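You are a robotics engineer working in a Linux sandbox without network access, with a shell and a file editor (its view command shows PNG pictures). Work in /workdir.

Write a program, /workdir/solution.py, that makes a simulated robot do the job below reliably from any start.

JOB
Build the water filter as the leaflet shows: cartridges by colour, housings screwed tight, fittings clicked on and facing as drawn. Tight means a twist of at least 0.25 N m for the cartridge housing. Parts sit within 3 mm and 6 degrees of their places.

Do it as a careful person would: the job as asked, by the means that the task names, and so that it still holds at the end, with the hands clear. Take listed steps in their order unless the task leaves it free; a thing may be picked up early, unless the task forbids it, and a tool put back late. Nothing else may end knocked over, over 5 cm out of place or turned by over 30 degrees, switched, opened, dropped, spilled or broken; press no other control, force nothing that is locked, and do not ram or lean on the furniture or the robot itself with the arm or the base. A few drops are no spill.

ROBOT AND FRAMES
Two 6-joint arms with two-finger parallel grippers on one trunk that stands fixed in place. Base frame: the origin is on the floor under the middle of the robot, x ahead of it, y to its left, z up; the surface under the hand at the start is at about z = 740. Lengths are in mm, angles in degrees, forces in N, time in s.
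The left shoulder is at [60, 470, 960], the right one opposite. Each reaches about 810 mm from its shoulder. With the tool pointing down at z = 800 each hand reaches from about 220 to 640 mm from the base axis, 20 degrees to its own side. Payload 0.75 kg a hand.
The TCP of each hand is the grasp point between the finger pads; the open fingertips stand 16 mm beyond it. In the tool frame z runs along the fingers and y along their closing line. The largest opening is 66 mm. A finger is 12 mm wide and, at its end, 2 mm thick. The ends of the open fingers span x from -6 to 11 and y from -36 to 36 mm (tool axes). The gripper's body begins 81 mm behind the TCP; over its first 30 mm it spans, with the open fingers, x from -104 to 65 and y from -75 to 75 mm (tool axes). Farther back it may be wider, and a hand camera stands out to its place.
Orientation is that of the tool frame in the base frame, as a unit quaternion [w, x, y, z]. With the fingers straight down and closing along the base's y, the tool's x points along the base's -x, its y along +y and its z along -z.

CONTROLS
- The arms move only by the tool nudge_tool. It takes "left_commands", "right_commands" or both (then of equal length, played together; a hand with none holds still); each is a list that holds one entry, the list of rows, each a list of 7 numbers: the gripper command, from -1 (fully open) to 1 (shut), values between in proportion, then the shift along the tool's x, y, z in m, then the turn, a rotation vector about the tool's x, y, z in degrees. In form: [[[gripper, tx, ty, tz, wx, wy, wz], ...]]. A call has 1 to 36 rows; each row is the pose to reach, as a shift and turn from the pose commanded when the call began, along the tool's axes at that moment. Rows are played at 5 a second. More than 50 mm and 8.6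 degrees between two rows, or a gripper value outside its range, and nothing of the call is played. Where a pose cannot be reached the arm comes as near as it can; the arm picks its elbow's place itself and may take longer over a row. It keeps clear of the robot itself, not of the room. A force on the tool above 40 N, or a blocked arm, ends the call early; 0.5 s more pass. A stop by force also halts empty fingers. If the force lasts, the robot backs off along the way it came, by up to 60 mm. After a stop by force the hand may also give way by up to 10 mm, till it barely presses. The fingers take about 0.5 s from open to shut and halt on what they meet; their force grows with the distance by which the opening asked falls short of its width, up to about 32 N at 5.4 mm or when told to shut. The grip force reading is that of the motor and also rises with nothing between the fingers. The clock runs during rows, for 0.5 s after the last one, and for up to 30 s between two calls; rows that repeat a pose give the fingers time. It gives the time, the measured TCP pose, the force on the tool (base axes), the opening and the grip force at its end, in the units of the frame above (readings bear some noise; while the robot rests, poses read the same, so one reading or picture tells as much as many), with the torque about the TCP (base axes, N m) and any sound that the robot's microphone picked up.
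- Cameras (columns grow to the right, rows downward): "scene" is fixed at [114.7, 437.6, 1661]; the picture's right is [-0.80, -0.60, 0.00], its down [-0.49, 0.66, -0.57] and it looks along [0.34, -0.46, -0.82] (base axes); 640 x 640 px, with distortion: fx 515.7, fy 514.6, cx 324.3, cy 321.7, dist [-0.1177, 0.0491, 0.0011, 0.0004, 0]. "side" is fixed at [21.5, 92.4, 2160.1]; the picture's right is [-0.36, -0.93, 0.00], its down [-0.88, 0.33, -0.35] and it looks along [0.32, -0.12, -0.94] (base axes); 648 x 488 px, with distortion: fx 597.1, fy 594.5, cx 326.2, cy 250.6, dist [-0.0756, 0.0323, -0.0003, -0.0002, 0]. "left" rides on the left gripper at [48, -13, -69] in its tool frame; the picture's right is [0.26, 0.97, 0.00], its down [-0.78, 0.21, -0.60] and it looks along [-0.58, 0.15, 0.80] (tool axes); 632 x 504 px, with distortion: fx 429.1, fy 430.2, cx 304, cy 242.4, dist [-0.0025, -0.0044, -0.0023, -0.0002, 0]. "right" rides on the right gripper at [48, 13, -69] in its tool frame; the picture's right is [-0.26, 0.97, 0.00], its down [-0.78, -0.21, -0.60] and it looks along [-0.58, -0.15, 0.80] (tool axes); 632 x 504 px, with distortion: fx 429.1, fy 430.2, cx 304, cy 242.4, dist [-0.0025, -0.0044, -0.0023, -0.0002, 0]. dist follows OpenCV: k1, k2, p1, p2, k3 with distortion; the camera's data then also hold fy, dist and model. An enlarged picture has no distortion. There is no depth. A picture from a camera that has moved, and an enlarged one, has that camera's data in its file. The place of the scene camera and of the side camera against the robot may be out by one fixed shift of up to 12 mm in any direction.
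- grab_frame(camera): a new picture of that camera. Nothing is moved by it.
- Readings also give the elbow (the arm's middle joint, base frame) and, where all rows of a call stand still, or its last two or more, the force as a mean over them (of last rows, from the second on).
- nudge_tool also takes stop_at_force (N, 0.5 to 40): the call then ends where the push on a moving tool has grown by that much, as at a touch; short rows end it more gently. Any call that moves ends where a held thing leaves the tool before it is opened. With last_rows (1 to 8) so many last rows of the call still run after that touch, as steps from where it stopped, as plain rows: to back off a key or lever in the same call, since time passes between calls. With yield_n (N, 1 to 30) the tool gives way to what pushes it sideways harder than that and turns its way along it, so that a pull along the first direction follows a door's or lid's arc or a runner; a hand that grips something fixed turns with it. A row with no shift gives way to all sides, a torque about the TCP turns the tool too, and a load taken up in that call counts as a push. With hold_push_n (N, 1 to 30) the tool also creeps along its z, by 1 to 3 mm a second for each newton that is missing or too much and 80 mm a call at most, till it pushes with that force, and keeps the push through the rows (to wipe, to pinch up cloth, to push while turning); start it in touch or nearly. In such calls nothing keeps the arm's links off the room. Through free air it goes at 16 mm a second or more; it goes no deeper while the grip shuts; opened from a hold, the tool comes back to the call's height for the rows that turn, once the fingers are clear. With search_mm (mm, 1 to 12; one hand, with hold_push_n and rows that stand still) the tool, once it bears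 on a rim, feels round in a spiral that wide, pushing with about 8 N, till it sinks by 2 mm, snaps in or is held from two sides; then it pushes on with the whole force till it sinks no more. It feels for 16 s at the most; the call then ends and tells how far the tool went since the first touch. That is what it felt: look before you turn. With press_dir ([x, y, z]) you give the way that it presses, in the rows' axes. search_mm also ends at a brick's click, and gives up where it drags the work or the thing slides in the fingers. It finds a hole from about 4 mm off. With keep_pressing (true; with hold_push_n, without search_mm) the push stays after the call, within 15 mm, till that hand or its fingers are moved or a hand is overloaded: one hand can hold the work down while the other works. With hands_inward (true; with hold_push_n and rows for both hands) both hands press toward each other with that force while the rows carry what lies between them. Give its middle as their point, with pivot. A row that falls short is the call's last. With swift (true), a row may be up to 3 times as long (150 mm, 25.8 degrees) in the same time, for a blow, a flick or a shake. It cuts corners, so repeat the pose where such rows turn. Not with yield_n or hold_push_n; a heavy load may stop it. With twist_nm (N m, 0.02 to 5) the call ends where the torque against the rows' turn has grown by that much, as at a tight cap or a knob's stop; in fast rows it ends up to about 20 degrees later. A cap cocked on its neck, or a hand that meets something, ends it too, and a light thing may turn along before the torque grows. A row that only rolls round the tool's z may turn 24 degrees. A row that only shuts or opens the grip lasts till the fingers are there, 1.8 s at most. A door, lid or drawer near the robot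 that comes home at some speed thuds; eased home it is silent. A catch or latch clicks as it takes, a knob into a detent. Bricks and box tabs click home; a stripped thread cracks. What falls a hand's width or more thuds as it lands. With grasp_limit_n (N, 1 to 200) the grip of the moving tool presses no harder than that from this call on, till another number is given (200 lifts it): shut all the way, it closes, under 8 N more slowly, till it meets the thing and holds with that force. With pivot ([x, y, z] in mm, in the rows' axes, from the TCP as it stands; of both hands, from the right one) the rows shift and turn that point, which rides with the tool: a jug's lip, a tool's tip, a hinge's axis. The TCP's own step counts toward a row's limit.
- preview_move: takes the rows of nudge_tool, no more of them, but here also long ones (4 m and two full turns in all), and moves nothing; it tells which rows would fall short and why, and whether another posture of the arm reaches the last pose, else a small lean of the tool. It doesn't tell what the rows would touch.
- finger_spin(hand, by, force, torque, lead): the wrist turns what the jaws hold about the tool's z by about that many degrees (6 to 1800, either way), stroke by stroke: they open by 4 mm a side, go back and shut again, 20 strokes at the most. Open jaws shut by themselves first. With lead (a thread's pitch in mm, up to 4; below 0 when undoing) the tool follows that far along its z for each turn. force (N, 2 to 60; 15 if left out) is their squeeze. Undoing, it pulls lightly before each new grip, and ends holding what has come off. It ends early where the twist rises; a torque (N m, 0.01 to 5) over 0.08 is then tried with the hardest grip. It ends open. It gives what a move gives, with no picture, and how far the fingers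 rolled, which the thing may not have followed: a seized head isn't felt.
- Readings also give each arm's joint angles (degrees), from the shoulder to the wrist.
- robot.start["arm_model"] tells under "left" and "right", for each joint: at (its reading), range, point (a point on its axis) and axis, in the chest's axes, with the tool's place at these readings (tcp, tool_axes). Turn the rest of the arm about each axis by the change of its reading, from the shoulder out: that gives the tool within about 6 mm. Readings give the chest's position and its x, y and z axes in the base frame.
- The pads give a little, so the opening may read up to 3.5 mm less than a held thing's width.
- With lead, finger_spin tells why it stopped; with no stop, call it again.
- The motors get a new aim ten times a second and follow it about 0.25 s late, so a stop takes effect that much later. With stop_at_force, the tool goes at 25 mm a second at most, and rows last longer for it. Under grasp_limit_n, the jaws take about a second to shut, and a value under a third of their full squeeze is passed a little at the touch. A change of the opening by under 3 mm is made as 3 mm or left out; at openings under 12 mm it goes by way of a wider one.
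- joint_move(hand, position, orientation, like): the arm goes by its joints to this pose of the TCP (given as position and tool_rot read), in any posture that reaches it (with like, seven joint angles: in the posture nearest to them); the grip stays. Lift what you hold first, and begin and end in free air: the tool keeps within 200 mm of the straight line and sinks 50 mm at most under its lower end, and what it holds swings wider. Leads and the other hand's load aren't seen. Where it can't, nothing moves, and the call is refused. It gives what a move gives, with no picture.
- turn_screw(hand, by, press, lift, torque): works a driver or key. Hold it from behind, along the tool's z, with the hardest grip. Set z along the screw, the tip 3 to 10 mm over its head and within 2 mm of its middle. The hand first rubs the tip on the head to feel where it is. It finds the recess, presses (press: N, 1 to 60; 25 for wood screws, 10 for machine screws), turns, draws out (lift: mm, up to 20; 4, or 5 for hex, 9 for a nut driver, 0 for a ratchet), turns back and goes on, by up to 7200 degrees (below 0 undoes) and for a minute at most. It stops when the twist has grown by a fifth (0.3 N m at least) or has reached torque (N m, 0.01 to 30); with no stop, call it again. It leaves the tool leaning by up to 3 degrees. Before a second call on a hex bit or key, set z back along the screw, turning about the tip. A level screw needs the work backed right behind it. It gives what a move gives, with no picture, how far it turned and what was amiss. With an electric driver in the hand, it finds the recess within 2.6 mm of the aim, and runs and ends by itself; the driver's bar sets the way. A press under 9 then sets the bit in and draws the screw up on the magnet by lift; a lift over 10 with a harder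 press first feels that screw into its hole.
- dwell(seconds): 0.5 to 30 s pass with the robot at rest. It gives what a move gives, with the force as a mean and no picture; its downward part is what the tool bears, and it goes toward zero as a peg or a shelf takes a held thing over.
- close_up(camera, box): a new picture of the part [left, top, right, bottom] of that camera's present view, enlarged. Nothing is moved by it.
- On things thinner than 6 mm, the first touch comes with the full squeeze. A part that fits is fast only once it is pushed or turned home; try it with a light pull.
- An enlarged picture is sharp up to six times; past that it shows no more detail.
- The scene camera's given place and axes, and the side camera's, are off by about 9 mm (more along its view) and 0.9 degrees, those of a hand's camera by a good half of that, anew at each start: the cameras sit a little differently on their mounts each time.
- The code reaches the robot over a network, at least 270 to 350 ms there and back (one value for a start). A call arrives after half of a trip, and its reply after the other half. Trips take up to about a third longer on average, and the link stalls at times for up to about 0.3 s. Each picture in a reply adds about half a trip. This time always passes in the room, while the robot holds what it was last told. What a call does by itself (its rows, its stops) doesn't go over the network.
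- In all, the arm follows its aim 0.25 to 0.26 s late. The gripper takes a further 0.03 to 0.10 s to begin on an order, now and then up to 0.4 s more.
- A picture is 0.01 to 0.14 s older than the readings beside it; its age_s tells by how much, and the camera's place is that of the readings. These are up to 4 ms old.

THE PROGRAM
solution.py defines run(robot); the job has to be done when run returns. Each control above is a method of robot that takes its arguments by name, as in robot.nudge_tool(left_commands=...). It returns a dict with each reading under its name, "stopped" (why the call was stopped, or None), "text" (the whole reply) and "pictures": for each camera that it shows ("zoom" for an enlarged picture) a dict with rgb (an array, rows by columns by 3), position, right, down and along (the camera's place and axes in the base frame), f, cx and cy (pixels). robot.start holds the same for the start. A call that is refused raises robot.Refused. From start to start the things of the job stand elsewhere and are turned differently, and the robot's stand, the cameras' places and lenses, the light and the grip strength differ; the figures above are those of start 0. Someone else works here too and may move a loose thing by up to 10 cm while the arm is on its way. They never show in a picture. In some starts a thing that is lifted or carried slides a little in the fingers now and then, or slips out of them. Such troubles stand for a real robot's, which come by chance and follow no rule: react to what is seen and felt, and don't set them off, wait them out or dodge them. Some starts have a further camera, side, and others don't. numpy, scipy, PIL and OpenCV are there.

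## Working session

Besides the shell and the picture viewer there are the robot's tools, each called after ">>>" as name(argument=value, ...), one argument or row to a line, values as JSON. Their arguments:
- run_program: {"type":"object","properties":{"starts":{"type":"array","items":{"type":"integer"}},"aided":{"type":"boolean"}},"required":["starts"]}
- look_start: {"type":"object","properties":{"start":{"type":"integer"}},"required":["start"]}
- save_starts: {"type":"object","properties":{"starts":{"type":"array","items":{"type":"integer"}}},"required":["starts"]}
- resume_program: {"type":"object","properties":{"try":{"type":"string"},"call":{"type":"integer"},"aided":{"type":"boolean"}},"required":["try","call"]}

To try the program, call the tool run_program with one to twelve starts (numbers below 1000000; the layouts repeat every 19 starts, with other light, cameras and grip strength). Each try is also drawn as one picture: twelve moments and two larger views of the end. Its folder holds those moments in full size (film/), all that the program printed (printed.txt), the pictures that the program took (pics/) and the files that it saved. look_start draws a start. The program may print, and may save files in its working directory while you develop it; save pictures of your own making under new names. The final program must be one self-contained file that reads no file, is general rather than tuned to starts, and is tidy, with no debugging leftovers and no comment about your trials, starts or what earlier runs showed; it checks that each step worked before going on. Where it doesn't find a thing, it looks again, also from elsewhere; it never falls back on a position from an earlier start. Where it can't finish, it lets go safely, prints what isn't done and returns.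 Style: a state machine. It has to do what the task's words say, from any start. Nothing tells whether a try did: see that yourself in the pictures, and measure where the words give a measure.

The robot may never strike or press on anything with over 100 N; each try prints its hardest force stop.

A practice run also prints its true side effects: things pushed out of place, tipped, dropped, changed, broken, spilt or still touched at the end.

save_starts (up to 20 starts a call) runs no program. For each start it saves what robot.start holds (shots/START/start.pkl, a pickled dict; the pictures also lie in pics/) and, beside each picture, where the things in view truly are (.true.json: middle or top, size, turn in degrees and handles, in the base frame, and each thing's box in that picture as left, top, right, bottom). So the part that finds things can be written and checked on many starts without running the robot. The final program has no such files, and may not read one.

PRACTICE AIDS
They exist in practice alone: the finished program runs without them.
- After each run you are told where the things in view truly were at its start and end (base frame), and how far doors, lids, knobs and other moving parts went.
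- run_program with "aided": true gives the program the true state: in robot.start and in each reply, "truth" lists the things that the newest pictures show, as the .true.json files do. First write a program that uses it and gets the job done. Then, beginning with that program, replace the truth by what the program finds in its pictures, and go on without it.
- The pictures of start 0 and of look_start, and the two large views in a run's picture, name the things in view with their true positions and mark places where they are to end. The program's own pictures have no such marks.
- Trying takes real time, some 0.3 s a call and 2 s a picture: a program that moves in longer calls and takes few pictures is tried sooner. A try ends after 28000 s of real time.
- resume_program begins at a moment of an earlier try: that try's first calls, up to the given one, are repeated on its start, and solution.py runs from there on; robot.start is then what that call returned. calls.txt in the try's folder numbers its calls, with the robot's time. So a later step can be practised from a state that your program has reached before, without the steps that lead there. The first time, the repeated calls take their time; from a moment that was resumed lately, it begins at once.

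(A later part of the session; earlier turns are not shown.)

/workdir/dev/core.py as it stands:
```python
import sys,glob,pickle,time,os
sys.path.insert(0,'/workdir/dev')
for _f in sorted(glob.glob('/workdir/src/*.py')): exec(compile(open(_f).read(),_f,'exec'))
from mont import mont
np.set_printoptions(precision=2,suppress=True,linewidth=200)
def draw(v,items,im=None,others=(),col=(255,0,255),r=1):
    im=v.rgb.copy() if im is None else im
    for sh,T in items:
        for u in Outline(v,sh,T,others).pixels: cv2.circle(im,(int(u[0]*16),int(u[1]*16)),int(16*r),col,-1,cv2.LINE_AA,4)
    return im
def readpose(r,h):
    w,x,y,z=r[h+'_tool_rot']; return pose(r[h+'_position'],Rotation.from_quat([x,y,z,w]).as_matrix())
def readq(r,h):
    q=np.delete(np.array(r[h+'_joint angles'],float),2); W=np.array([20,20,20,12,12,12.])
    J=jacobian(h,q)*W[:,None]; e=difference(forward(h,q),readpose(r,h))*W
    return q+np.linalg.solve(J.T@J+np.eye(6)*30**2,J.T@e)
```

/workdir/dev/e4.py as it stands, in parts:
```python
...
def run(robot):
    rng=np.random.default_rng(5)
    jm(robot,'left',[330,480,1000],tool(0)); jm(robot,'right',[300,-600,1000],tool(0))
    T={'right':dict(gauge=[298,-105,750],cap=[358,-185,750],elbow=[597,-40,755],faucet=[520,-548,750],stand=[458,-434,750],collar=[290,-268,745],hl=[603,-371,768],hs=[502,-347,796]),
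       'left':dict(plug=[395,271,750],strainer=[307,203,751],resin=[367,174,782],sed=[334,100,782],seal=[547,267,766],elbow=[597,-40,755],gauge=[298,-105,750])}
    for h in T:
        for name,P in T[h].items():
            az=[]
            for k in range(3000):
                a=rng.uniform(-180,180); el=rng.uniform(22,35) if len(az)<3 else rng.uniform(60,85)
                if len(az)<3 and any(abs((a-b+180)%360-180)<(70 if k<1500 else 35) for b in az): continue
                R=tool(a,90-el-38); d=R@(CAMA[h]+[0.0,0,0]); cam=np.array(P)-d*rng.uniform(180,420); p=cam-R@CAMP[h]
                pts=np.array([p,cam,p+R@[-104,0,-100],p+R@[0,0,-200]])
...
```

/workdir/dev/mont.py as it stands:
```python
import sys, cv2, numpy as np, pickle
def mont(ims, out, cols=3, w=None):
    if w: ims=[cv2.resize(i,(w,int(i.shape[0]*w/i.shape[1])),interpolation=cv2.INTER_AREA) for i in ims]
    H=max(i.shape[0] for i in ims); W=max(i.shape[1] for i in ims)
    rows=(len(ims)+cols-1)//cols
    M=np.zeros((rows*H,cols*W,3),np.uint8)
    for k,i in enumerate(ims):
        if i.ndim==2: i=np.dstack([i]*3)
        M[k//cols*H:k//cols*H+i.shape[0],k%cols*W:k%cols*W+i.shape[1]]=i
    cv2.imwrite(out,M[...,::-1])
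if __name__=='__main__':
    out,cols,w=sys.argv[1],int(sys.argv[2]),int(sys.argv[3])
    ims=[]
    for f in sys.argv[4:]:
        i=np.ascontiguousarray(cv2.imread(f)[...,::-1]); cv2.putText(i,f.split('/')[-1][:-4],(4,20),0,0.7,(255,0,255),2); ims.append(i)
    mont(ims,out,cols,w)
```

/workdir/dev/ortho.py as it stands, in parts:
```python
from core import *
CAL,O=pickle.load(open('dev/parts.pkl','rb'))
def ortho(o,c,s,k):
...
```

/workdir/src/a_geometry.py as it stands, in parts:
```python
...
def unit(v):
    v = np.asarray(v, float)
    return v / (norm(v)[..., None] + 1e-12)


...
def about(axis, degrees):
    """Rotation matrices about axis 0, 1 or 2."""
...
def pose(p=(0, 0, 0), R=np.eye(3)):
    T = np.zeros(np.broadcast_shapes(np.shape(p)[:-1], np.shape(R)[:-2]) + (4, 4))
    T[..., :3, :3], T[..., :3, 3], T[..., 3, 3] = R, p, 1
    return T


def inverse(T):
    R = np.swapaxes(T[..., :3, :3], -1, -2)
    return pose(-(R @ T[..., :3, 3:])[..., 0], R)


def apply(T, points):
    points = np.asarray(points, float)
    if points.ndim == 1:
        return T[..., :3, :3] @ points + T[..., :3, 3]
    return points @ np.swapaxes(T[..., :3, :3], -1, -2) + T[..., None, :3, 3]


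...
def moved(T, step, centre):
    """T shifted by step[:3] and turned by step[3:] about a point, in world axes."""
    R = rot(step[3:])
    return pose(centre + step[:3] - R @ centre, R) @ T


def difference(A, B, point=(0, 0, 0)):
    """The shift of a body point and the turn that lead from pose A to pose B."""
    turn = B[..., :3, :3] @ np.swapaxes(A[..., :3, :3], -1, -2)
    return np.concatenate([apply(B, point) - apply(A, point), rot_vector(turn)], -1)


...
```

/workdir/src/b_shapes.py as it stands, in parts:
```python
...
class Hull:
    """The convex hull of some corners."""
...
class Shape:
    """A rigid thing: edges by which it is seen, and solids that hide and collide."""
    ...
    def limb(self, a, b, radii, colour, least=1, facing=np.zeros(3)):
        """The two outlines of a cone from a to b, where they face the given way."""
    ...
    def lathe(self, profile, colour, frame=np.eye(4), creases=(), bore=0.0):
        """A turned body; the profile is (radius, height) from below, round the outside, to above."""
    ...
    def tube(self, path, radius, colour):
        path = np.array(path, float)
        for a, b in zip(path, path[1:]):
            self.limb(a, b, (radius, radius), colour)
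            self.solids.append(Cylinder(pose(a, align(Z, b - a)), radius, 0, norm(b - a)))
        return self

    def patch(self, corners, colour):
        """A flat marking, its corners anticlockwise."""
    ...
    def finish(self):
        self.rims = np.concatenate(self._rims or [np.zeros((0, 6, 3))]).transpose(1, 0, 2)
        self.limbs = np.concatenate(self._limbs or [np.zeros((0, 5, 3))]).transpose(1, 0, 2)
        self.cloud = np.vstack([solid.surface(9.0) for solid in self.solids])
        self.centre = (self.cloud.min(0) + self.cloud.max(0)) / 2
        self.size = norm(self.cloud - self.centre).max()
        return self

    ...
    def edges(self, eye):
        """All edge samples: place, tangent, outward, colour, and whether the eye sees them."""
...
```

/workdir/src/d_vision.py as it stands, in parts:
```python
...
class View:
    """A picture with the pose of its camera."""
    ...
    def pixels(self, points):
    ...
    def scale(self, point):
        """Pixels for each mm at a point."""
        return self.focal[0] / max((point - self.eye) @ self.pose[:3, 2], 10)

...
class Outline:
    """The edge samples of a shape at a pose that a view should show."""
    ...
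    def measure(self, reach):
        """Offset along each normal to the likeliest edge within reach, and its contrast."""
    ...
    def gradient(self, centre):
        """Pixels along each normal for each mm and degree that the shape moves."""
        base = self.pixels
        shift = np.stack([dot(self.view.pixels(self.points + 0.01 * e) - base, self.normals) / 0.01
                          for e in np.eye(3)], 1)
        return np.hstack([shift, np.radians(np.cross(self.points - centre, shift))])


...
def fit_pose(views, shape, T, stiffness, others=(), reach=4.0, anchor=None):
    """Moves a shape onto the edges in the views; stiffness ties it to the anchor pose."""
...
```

View /workdir/v/a.png

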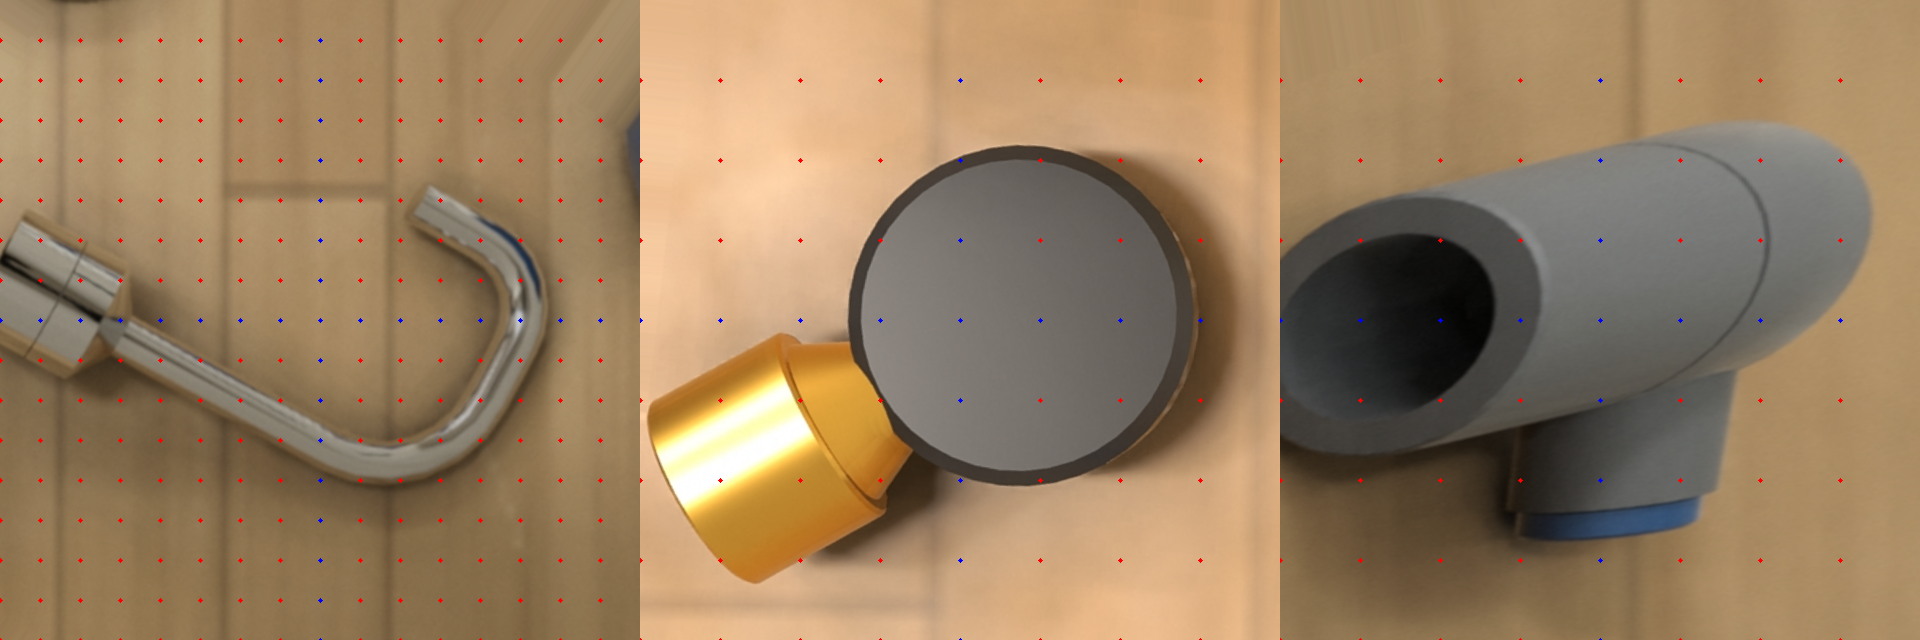

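```bash
cd /workdir; cat > dev/fitparts.py <<'EOF'
from core import *
CAL,O=pickle.load(open('dev/parts.pkl','rb'))
S=lambda:Shape(1.5)
def lying(p,head,xdir): a=about(2,head)[:,0]; x=unit(xdir-a*(a@xdir)); return pose(p,np.c_[x,np.cross(a,x),a])
M={
'plug':(dict(rs=6,hs=10,r=11.5,h=20,c=1),lambda g:S().lathe([(0,0),(g.rs-.6,0),(g.rs,.6),(g.rs,g.hs),(g.r,g.hs),(g.r,g.h-g.c),(g.r-g.c,g.h),(0,g.h)],'green'),pose([395,271,740])),
'strainer':(dict(rs=5.8,hs=13,r=10,h=22,c=.6,ri=5),lambda g:S().lathe([(0,0),(g.rs-.6,0),(g.rs,.6),(g.rs,g.hs),(g.r,g.hs),(g.r,g.h-g.c),(g.r-g.c,g.h),(g.ri,g.h),(g.ri,g.h-5)],'yellow',creases=(7,)),pose([307,203,740])),
'cap':(dict(r=14,h1=20,rt=11,h=23),lambda g:S().lathe([(0,0),(g.r,0),(g.r,g.h1),(g.rt,g.h),(0,g.h)],'blue',creases=(3,)),pose([358,-187,740])),
'collar':(dict(r=18,h=9,c=.6,ri=7.2),lambda g:S().lathe([(0,0),(g.r,0),(g.r,g.h-g.c),(g.r-g.c,g.h),(g.ri,g.h),(g.ri,g.h-5)],'chrome',creases=(4,)),pose([290,-268,740])),
'resin':(dict(r=18,rb=17.5,h=85,e=4,ri=6.6),lambda g:S().lathe([(0,0),(g.r,0),(g.r,g.e),(0,g.e)],'white').lathe([(g.rb,g.e),(g.rb,g.h-g.e)],'orange').lathe([(0,g.h-g.e),(g.r,g.h-g.e),(g.r,g.h-.6),(g.r-.6,g.h),(g.ri,g.h),(g.ri,g.h-4)],'white',creases=(4,)),pose([367,174,740])),
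'seal':(dict(r=28,ri=22,h=5),lambda g:S().lathe([(g.ri,1),(g.ri,0),(g.r,0),(g.r,g.h),(g.ri,g.h),(g.ri,0),(g.r,0)],'red',bore=g.ri),pose([547,267,764])),
'hl':(dict(r=28,ri=21.6,h1=15,rt=26,h2=93,r2=28,h3=108,h=113),lambda g:S().lathe([(g.ri,3),(g.ri,0),(g.r-.8,0),(g.r,.8),(g.r,g.h1),(0,g.h1)],'blue',creases=(1,)).lathe([(g.rt,g.h1),(g.rt,g.h2)],'glass').lathe([(0,g.h2),(g.r2,g.h2),(g.r2,g.h3),(16,g.h-1.5),(0,g.h)],'blue'),lying([604,-315,768],-92,Z)),
'stand':(dict(r=35,h=8,rp=6.5,hp=22),lambda g:S().lathe([(0,0),(g.r,0),(g.r,g.h),(g.rp,g.h),(g.rp,g.hp),(0,g.hp)],'grey',creases=(2,)),pose([458,-434,740])),
'gauge':(dict(r=12.5,ri=7.2,h1=19.5,rc=11,rd=6,h2=27.5,zc=46.3,R=20.5,y0=-8,y1=8,c=1.5),lambda g:S().lathe([(g.ri,3),(g.ri,0),(g.r-.5,0),(g.r,.5),(g.r,g.h1),(g.rc,g.h1),(g.rd,g.h2)],'brass',creases=(1,)).lathe([(0,g.y0),(g.R,g.y0),(g.R,g.y1-g.c),(g.R-g.c,g.y1),(0,g.y1)],'black',pose([0,0,g.zc],about(0,-90)),creases=(3,)),lying([262,-122,752.5],28,np.cross(Z,about(2,28)[:,0]))),
'elbow':(dict(r=15,ri=10.7,h1=39,rt=10.5,h=44,zn=32,rn=8,ln=28,rb=7,lb=30.5),lambda g:S().lathe([(g.ri,3),(g.ri,0),(g.r-.5,0),(g.r,.5),(g.r,g.h1),(g.rt,g.h),(0,g.h)],'grey',creases=(1,)).lathe([(g.rn,13),(g.rn,g.ln),(0,g.ln)],'grey',pose([0,0,g.zn],about(1,-90))).lathe([(g.rb,g.ln),(g.rb,g.lb),(0,g.lb)],'blue',pose([0,0,g.zn],about(1,-90))),lying([580,-40,755],4,np.array([0,1,.25]))),
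'faucet':(dict(r=15,ri=7.2,h1=29,h2=33,rt=5.5,x1=0,z1=92,x2=1.5,z2=103,x3=6,z3=112,x4=14,z4=118,x5=26,z5=121,x6=42,z6=121.5,x7=54,z7=119.5,x8=62,z8=114,x9=66,z9=106,x10=67,z10=97,z11=84),
  lambda g:S().lathe([(g.ri,3),(g.ri,0),(g.r-.5,0),(g.r,.5),(g.r,g.h1),(g.rt,g.h2)],'chrome',creases=(1,)).tube([(0,0,g.h2),(0,0,g.z1)]+[(getattr(g,f'x{i}'),0,getattr(g,f'z{i}')) for i in range(2,11)]+[(g.x10,0,g.z11)],g.rt,'chrome').lathe([(g.rt,-1),(g.rt,0),(0,0)],'chrome',pose([g.x10,0,g.z11],about(0,180))),lying([439.5,-538,755],-29,np.array([.48,.87,-.05]))@pose(R=about(0,0))),
}
ims=[]
for name in sys.argv[1:]:
    G,mk,T=M[name]; G=dict(G); keys=list(G); build=lambda G:mk(type('o',(),G)).finish(); G0=dict(G)
    V=[]
    for o in O:
        if o['n']==name and not (name=='hl' and len(V)==0 and o is [x for x in O if x['n']=='hl'][0]): v=View(o['p']); v.pose=v.p0=o['T']; V.append(v)
    sh=build(G)
    for reach in (6,4): T=fit_pose(V,sh,T,[.01]*6,reach=reach).pose
    for it,reach in enumerate([2.5,2.5,2,2,1.5,1.5,1,1,.7,.7,.5,.5]):
        sh=build(G); alt=[]
        for k in keys:
            for e in (.004,-.004):
                s2=build({**G,k:G[k]+e})
                if s2.rims.shape==sh.rims.shape and s2.limbs.shape==sh.limbs.shape: break
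            alt.append((s2,e))
        n=len(keys)+6+6*len(V); H=np.diag([.3]*len(keys)+[.1]*6+([8]*3+[60]*3)*len(V)); b=np.zeros(n); c=apply(T,sh.centre); q=[]
        b[:len(keys)]=.3*np.array([G0[k]-G[k] for k in keys])
        for i,v in enumerate(V):
            j=len(keys)+6+6*i; b[j:j+6]=-np.array([8]*3+[60]*3)*difference(v.pose,v.p0,apply(inverse(v.p0),c))
            o=Outline(v,sh,T); sc=v.scale(c); d,g=o.measure(int(max(3,reach*sc))); J=np.zeros((len(o),n)); eye=apply(inverse(T),v.eye)
            for k,(s2,e) in enumerate(alt):
                P=s2.edges(eye)[0]
                if len(P)==len(sh.edges(eye)[0]): J[:,k]=dot(v.pixels(apply(T,P[o.index]))-o.pixels,o.normals)/e
            J[:,len(keys):len(keys)+6]=J[:,j:j+6]=o.gradient(c); w=np.minimum(g/20,1)/(1+(d/(reach*sc/3))**2)/sc**2*4
            H+=J.T@(J*w[:,None]); b+=J.T@(w*d); q.append(np.mean(abs(d)<.25*sc))
        x=np.linalg.solve(H,b)
        for k,dx in zip(keys,x): G[k]+=dx
        T=moved(T,x[len(keys):len(keys)+6],c)
        for i,v in enumerate(V): j=len(keys)+6+6*i; v.pose=moved(v.pose,-x[j:j+6],c)
    print(name,{k:round(float(x),1) for k,x in G.items()},np.round(q,2),'\n   p',T[:3,3],'z',T[:3,2],'x',T[:3,0])
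    ims+=[draw(v,[(build(G),T)],r=1.5) for v in V[-2:]]
mont(ims,'v/a.png',8,250) if len(ims)>8 else mont(ims,'v/a.png',4,450)
EOF
python3 dev/fitparts.py plug strainer cap collar resin seal hl stand gauge elbow faucet
```

```text
plug {'rs': 6.2, 'hs': 9.5, 'r': 11.4, 'h': 19.6, 'c': 1.0} [1.   0.99 1.   0.98] 
   p [397.   271.83 740.71] z [-0.  0.  1.] x [1. 0. 0.]
strainer {'rs': 5.8, 'hs': 13.3, 'r': 9.8, 'h': 21.9, 'c': 0.5, 'ri': 4.8} [0.96 0.95 0.97 0.94] 
   p [308.2  203.56 739.91] z [-0.01  0.    1.  ] x [ 1.   -0.    0.01]
cap {'r': 14.5, 'h1': 21.3, 'rt': 11.0, 'h': 24.8} [0.91 0.76 0.94 0.89] 
   p [ 351.1  -184.56  740.08] z [0.01 0.   1.  ] x [ 1.   -0.   -0.01]
collar {'r': 17.7, 'h': 9.1, 'c': 0.4, 'ri': 7.3} [0.91 0.87 0.76 0.82] 
   p [ 289.18 -267.31  739.54] z [-0.01  0.01  1.  ] x [ 1.   -0.    0.01]
resin {'r': 18.0, 'rb': 17.9, 'h': 84.4, 'e': 4.6, 'ri': 6.8} [0.99 0.89 0.98 0.93] 
   p [368.13 175.05 740.94] z [-0.  0.  1.] x [ 1. -0.  0.]
seal {'r': 27.7, 'ri': 21.9, 'h': 4.5} [0.98 0.98 0.98 0.98] 
   p [548.23 267.21 765.21] z [-0.  0.  1.] x [ 1. -0.  0.]
hl {'r': 27.6, 'ri': 21.6, 'h1': 14.0, 'rt': 25.2, 'h2': 91.3, 'r2': 27.4, 'h3': 109.4, 'h': 113.6} [0.57 0.64 0.73] 
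   p [ 603.3  -315.63  768.83] z [-0.03 -1.    0.  ] x [0. 0. 1.]
stand {'r': 35.0, 'h': 10.4, 'rp': 6.7, 'hp': 24.7} [0.88 0.86 0.88 0.86] 
   p [ 453.24 -430.25  742.02] z [-0. -0.  1.] x [ 1. -0.  0.]
gauge {'r': 13.0, 'ri': 7.3, 'h1': 17.6, 'rc': 11.3, 'rd': 6.1, 'h2': 27.5, 'zc': 44.9, 'R': 20.9, 'y0': -8.0, 'y1': 8.1, 'c': 1.9} [0.98 0.91 0.93 0.96 0.94 0.98 0.99 0.99] 
   p [ 264.27 -121.48  754.75] z [ 0.87  0.48 -0.1 ] x [-0.49  0.87 -0.  ]
elbow {'r': 15.5, 'ri': 10.9, 'h1': 37.9, 'rt': 10.9, 'h': 43.9, 'zn': 33.8, 'rn': 8.0, 'ln': 28.0, 'rb': 6.8, 'lb': 31.8} [0.94 0.96 0.93 0.98 0.97 0.97] 
   p [571.67 -41.66 756.04] z [0.97 0.23 0.  ] x [-0.22  0.94  0.27]
faucet {'r': 16.1, 'ri': 7.1, 'h1': 28.1, 'h2': 32.6, 'rt': 5.3, 'x1': 0.0, 'z1': 92.0, 'x2': 1.1, 'z2': 103.1, 'x3': 4.6, 'z3': 110.9, 'x4': 15.2, 'z4': 119.3, 'x5': 24.9, 'z5': 123.4, 'x6': 42.2, 'z6': 123.8, 'x7': 54.5, 'z7': 122.7, 'x8': 62.6, 'z8': 114.8, 'x9': 65.3, 'z9': 107.6, 'x10': 65.5, 'z10': 96.9, 'z11': 83.7} [0.62 0.72 0.59 0.44] 
   p [ 439.92 -538.19  758.78] z [ 0.87 -0.48 -0.1 ] x [ 0.48  0.88 -0.  ]
```

View /workdir/v/a.png

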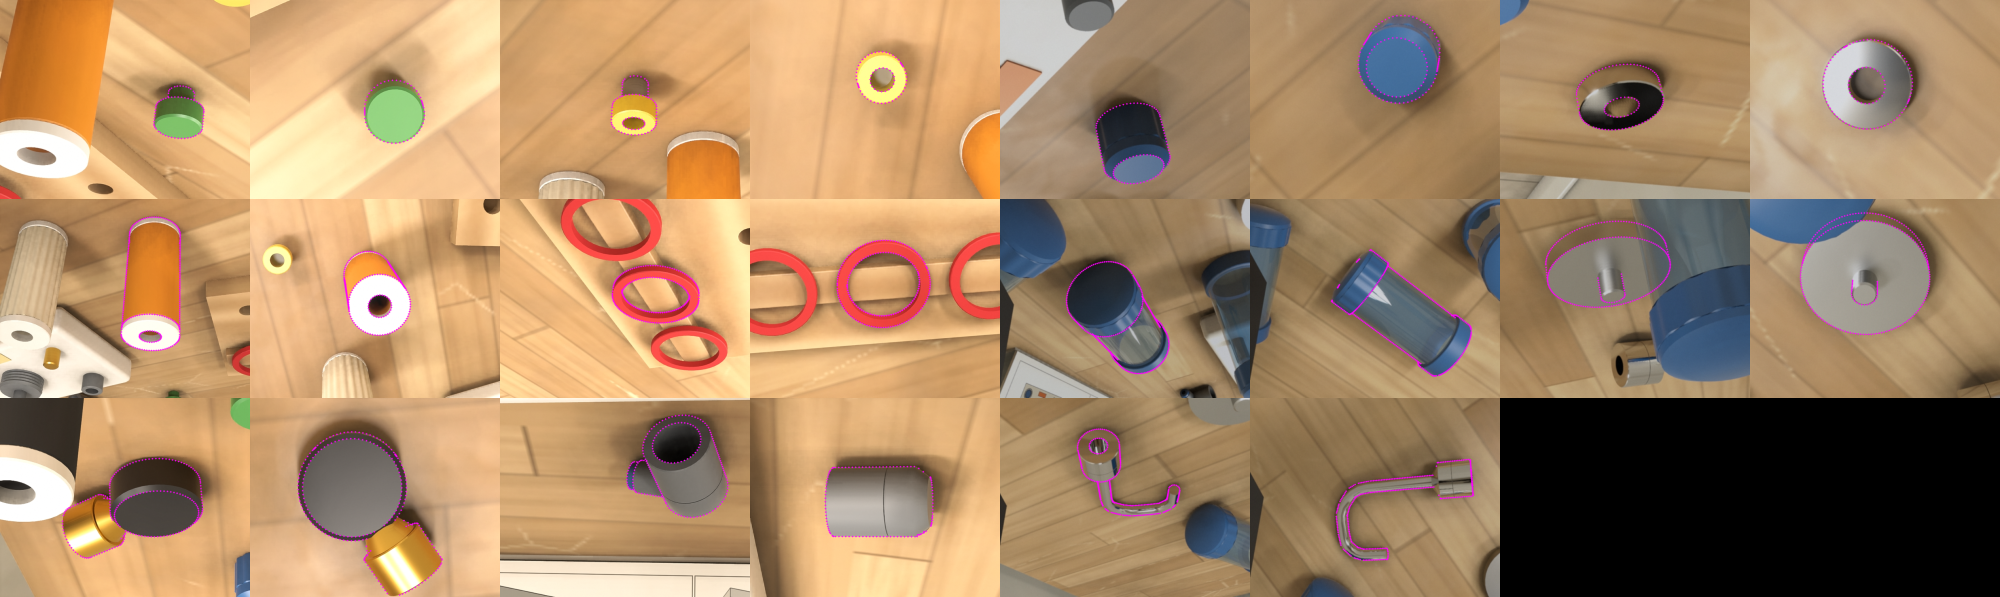

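```bash
cd /workdir
cat > src/c_parts.py <<'EOF'


# ---------------------------------------------------------------- the kit

DECK = 30.0
STATIONS = {"sediment": -84.0, "carbon": 0.0, "resin": 84.0}
WRAPS = {"sediment": "cream", "carbon": "black", "resin": "orange"}
INLET, GAUGE_PIN, TAP_PIN, CAP_PIN = (-152, 30), (-152, -30), (152, 30), (152, -30)


def pin(radius, low, high, bevel=0.8):
    return [(0, low), (radius, low), (radius, high - bevel), (radius - bevel, high), (0, high)]


def base_shape():
    shape = Shape(4.0)
    for name, x in STATIONS.items():
        shape.lathe(pin(21.2, 0, 14.6), "grey", pose([x, 0, DECK]))
        shape.lathe(pin(6.27, 14.6, 30.8, 1.2), "grey", pose([x, 0, DECK]))
        shape.patch([(x + a, b, DECK + 0.2) for a, b in ((-20.1, -50), (20.1, -50), (20.1, -35.8), (-20.1, -35.8))],
                    WRAPS[name])
    shape.lathe(pin(6.8, 0, 15.8), "brass", pose([*GAUGE_PIN, DECK]))
    shape.lathe(pin(10.35, 0, 14.8)[:-1] + [(6.15, 14.8), (6.15, 10)], "grey", pose([*INLET, DECK]), [4])
    for place in (TAP_PIN, CAP_PIN):
        shape.lathe(pin(6.8, 0, 23.8), "grey", pose([*place, DECK]))
    for out, half, length in ((X, 179.6, 48), (-X, 179.6, 48), (Y, 57.6, 170), (-Y, 57.6, 170)):
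        middle, along = out * (half - 5.3) + Z * (DECK - 5.3), np.cross(Z, out) * length
        shape.limb(middle - along, middle + along, (5.3, 5.3), "white", facing=out + Z * 0.8)
    shape.solids.append(Hull([(x * (180 - cut), y * (58 - cut), z) for x in (1, -1) for y in (1, -1)
                              for cut, z in ((0.5, 0), (0.5, DECK - 5.5), (5.5, DECK))]))
    return shape.finish()


def cartridge_shape(colour):
    return (Shape().lathe([(6.8, 4), (6.8, 0), (17.4, 0), (18, 0.6), (18, 4.7), (0, 4.7)], "white", creases=[1])
            .lathe([(17.9, 4.7), (17.9, 80.1)], colour)
            .lathe([(0, 80.1), (18, 80.1), (18, 84.2), (17.4, 84.8), (6.8, 84.8), (6.8, 81)], "white", creases=[4])
            .finish())


def housing_shape():
    return (Shape(4.0).lathe([(21.6, 3), (21.6, 0), (26.9, 0), (27.7, 0.8), (27.7, 14), (0, 14)], "blue", creases=[1])
            .lathe([(25.2, 14), (25.2, 91.3)], "glass")
            .lathe([(0, 91.3), (27.5, 91.3), (27.5, 109.2), (16, 112), (0, 113.2)], "blue").finish())


def gauge_shape():
    return (Shape(2.5).lathe([(7.3, 3), (7.3, 0), (12.5, 0), (13, 0.5), (13, 17.6), (11.3, 17.6), (6.1, 27.5)],
                             "brass", creases=[1])
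            .lathe([(0, -8), (20.9, -8), (20.9, 6.2), (19, 8.1), (0, 8.1)], "black", pose([0, 0, 45], about(0, -90)))
            .finish())


def elbow_shape():
    nozzle = pose([0, 0, 33.8], about(1, -90))
    return (Shape(2.0).lathe([(10.9, 3), (10.9, 0), (15, 0), (15.5, 0.5), (15.5, 37.9), (10.9, 43.9), (0, 43.9)],
                             "grey", creases=[1])
            .lathe([(8, 13), (8, 28), (0, 28)], "grey", nozzle)
            .lathe([(6.8, 28), (6.8, 31.8), (0, 31.8)], "blue", nozzle).finish())


def faucet_shape():
    path = [(0, 32.6), (0, 92), (1.1, 103.1), (4.8, 111.2), (15, 119.5), (25, 123.4), (42.2, 123.8), (54, 122.2),
            (62.3, 114.8), (65.3, 107.6), (65.5, 96.9), (65.5, 83.7)]
    return (Shape().lathe([(7.2, 3), (7.2, 0), (15.5, 0), (16, 0.5), (16, 28.1), (5.4, 32.6)], "chrome", creases=[1])
            .tube([(x, 0, z) for x, z in path], 5.4, "chrome")
            .lathe([(5.4, -1), (5.4, 0), (0, 0)], "chrome", pose([65.5, 0, 83.7], about(0, 180))).finish())


SHAPES = {
    "base": base_shape(),
    **{name: cartridge_shape(colour) for name, colour in WRAPS.items()},
    "housing": housing_shape(),
    "gauge": gauge_shape(),
    "elbow": elbow_shape(),
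    "faucet": faucet_shape(),
    "seal": Shape().lathe([(21.9, 1), (21.9, 0), (27.7, 0), (27.7, 4.6), (21.9, 4.6), (21.9, 0), (23, 0)],
                          "red", bore=21.9).finish(),
    "plug": Shape(2.0).lathe([(0, 0), (5.6, 0), (6.2, 0.6), (6.2, 9.8), (11.4, 9.8), (11.4, 18.9), (10.4, 19.9),
                              (0, 19.9)], "green").finish(),
    "strainer": Shape(2.0).lathe([(0, 0), (5.2, 0), (5.8, 0.6), (5.8, 13.3)], "any")
    .lathe([(0, 13.3), (9.8, 13.3), (9.8, 21.4), (9.3, 21.9), (4.8, 21.9), (4.8, 17)], "yellow", creases=[4]).finish(),
    "cap": Shape(2.5).lathe([(7.3, 3), (7.3, 0), (14.5, 0), (14.5, 21.3), (11, 24.8), (0, 24.8)],
                            "blue", creases=[1]).finish(),
    "collar": Shape(2.5).lathe([(7.3, 4), (7.3, 0), (17.8, 0), (17.8, 9), (7.3, 9), (7.3, 5)],
                               "chrome", creases=[1, 2, 3, 4], bore=7.3).finish(),
    "stand": Shape().lathe([(0, 0), (35, 0), (35, 10.4), (6.7, 10.4), (6.7, 24.7), (0, 24.7)],
                           "chrome", creases=[2]).finish(),
}
EOF
cat > dev/surv.py <<'EOF'
from core import *
def stitch(pics,zoom=2.6):
    full=View(pics[0]); size=(full.size*zoom).astype(int); f=full.focal[0]*zoom; c=full.middle*zoom
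    out=np.zeros((size[1],size[0],3),np.uint8)
    for p in pics[1:]:
        k=f/p['f']; ky=f/p.get('fy',p['f']); A=np.array([[k,0,c[0]-k*p['cx']],[0,ky,c[1]-ky*p['cy']]])
        cv2.warpAffine(np.ascontiguousarray(p['rgb']),A,tuple(size),out,cv2.INTER_LINEAR,cv2.BORDER_TRANSPARENT)
    return View({**pics[0],'rgb':out,'f':f,'fy':f,'cx':c[0],'cy':c[1],'dist':np.zeros(5)})
def load(s):
    L=pickle.load(open(glob.glob(f'/workdir/runs/007_start{s}/log.pkl')[0],'rb'))
    return [list(r['pictures'].values())[0] for t,r in L if t in('scene','scenez')],L[-1][1]['truth'],[r['pictures']['side'] for t,r in L if t=='side']
ST=[19]+list(range(21,32))
if __name__=='__main__':
    mont([stitch(load(s)[0]).rgb for s in ST],'v/a.png',4,500); print([len(load(s)[2]) for s in ST])
EOF
python3 dev/surv.py
```

```text
[1, 1, 1, 1, 1, 1, 1, 1, 1, 1, 1, 1]
```

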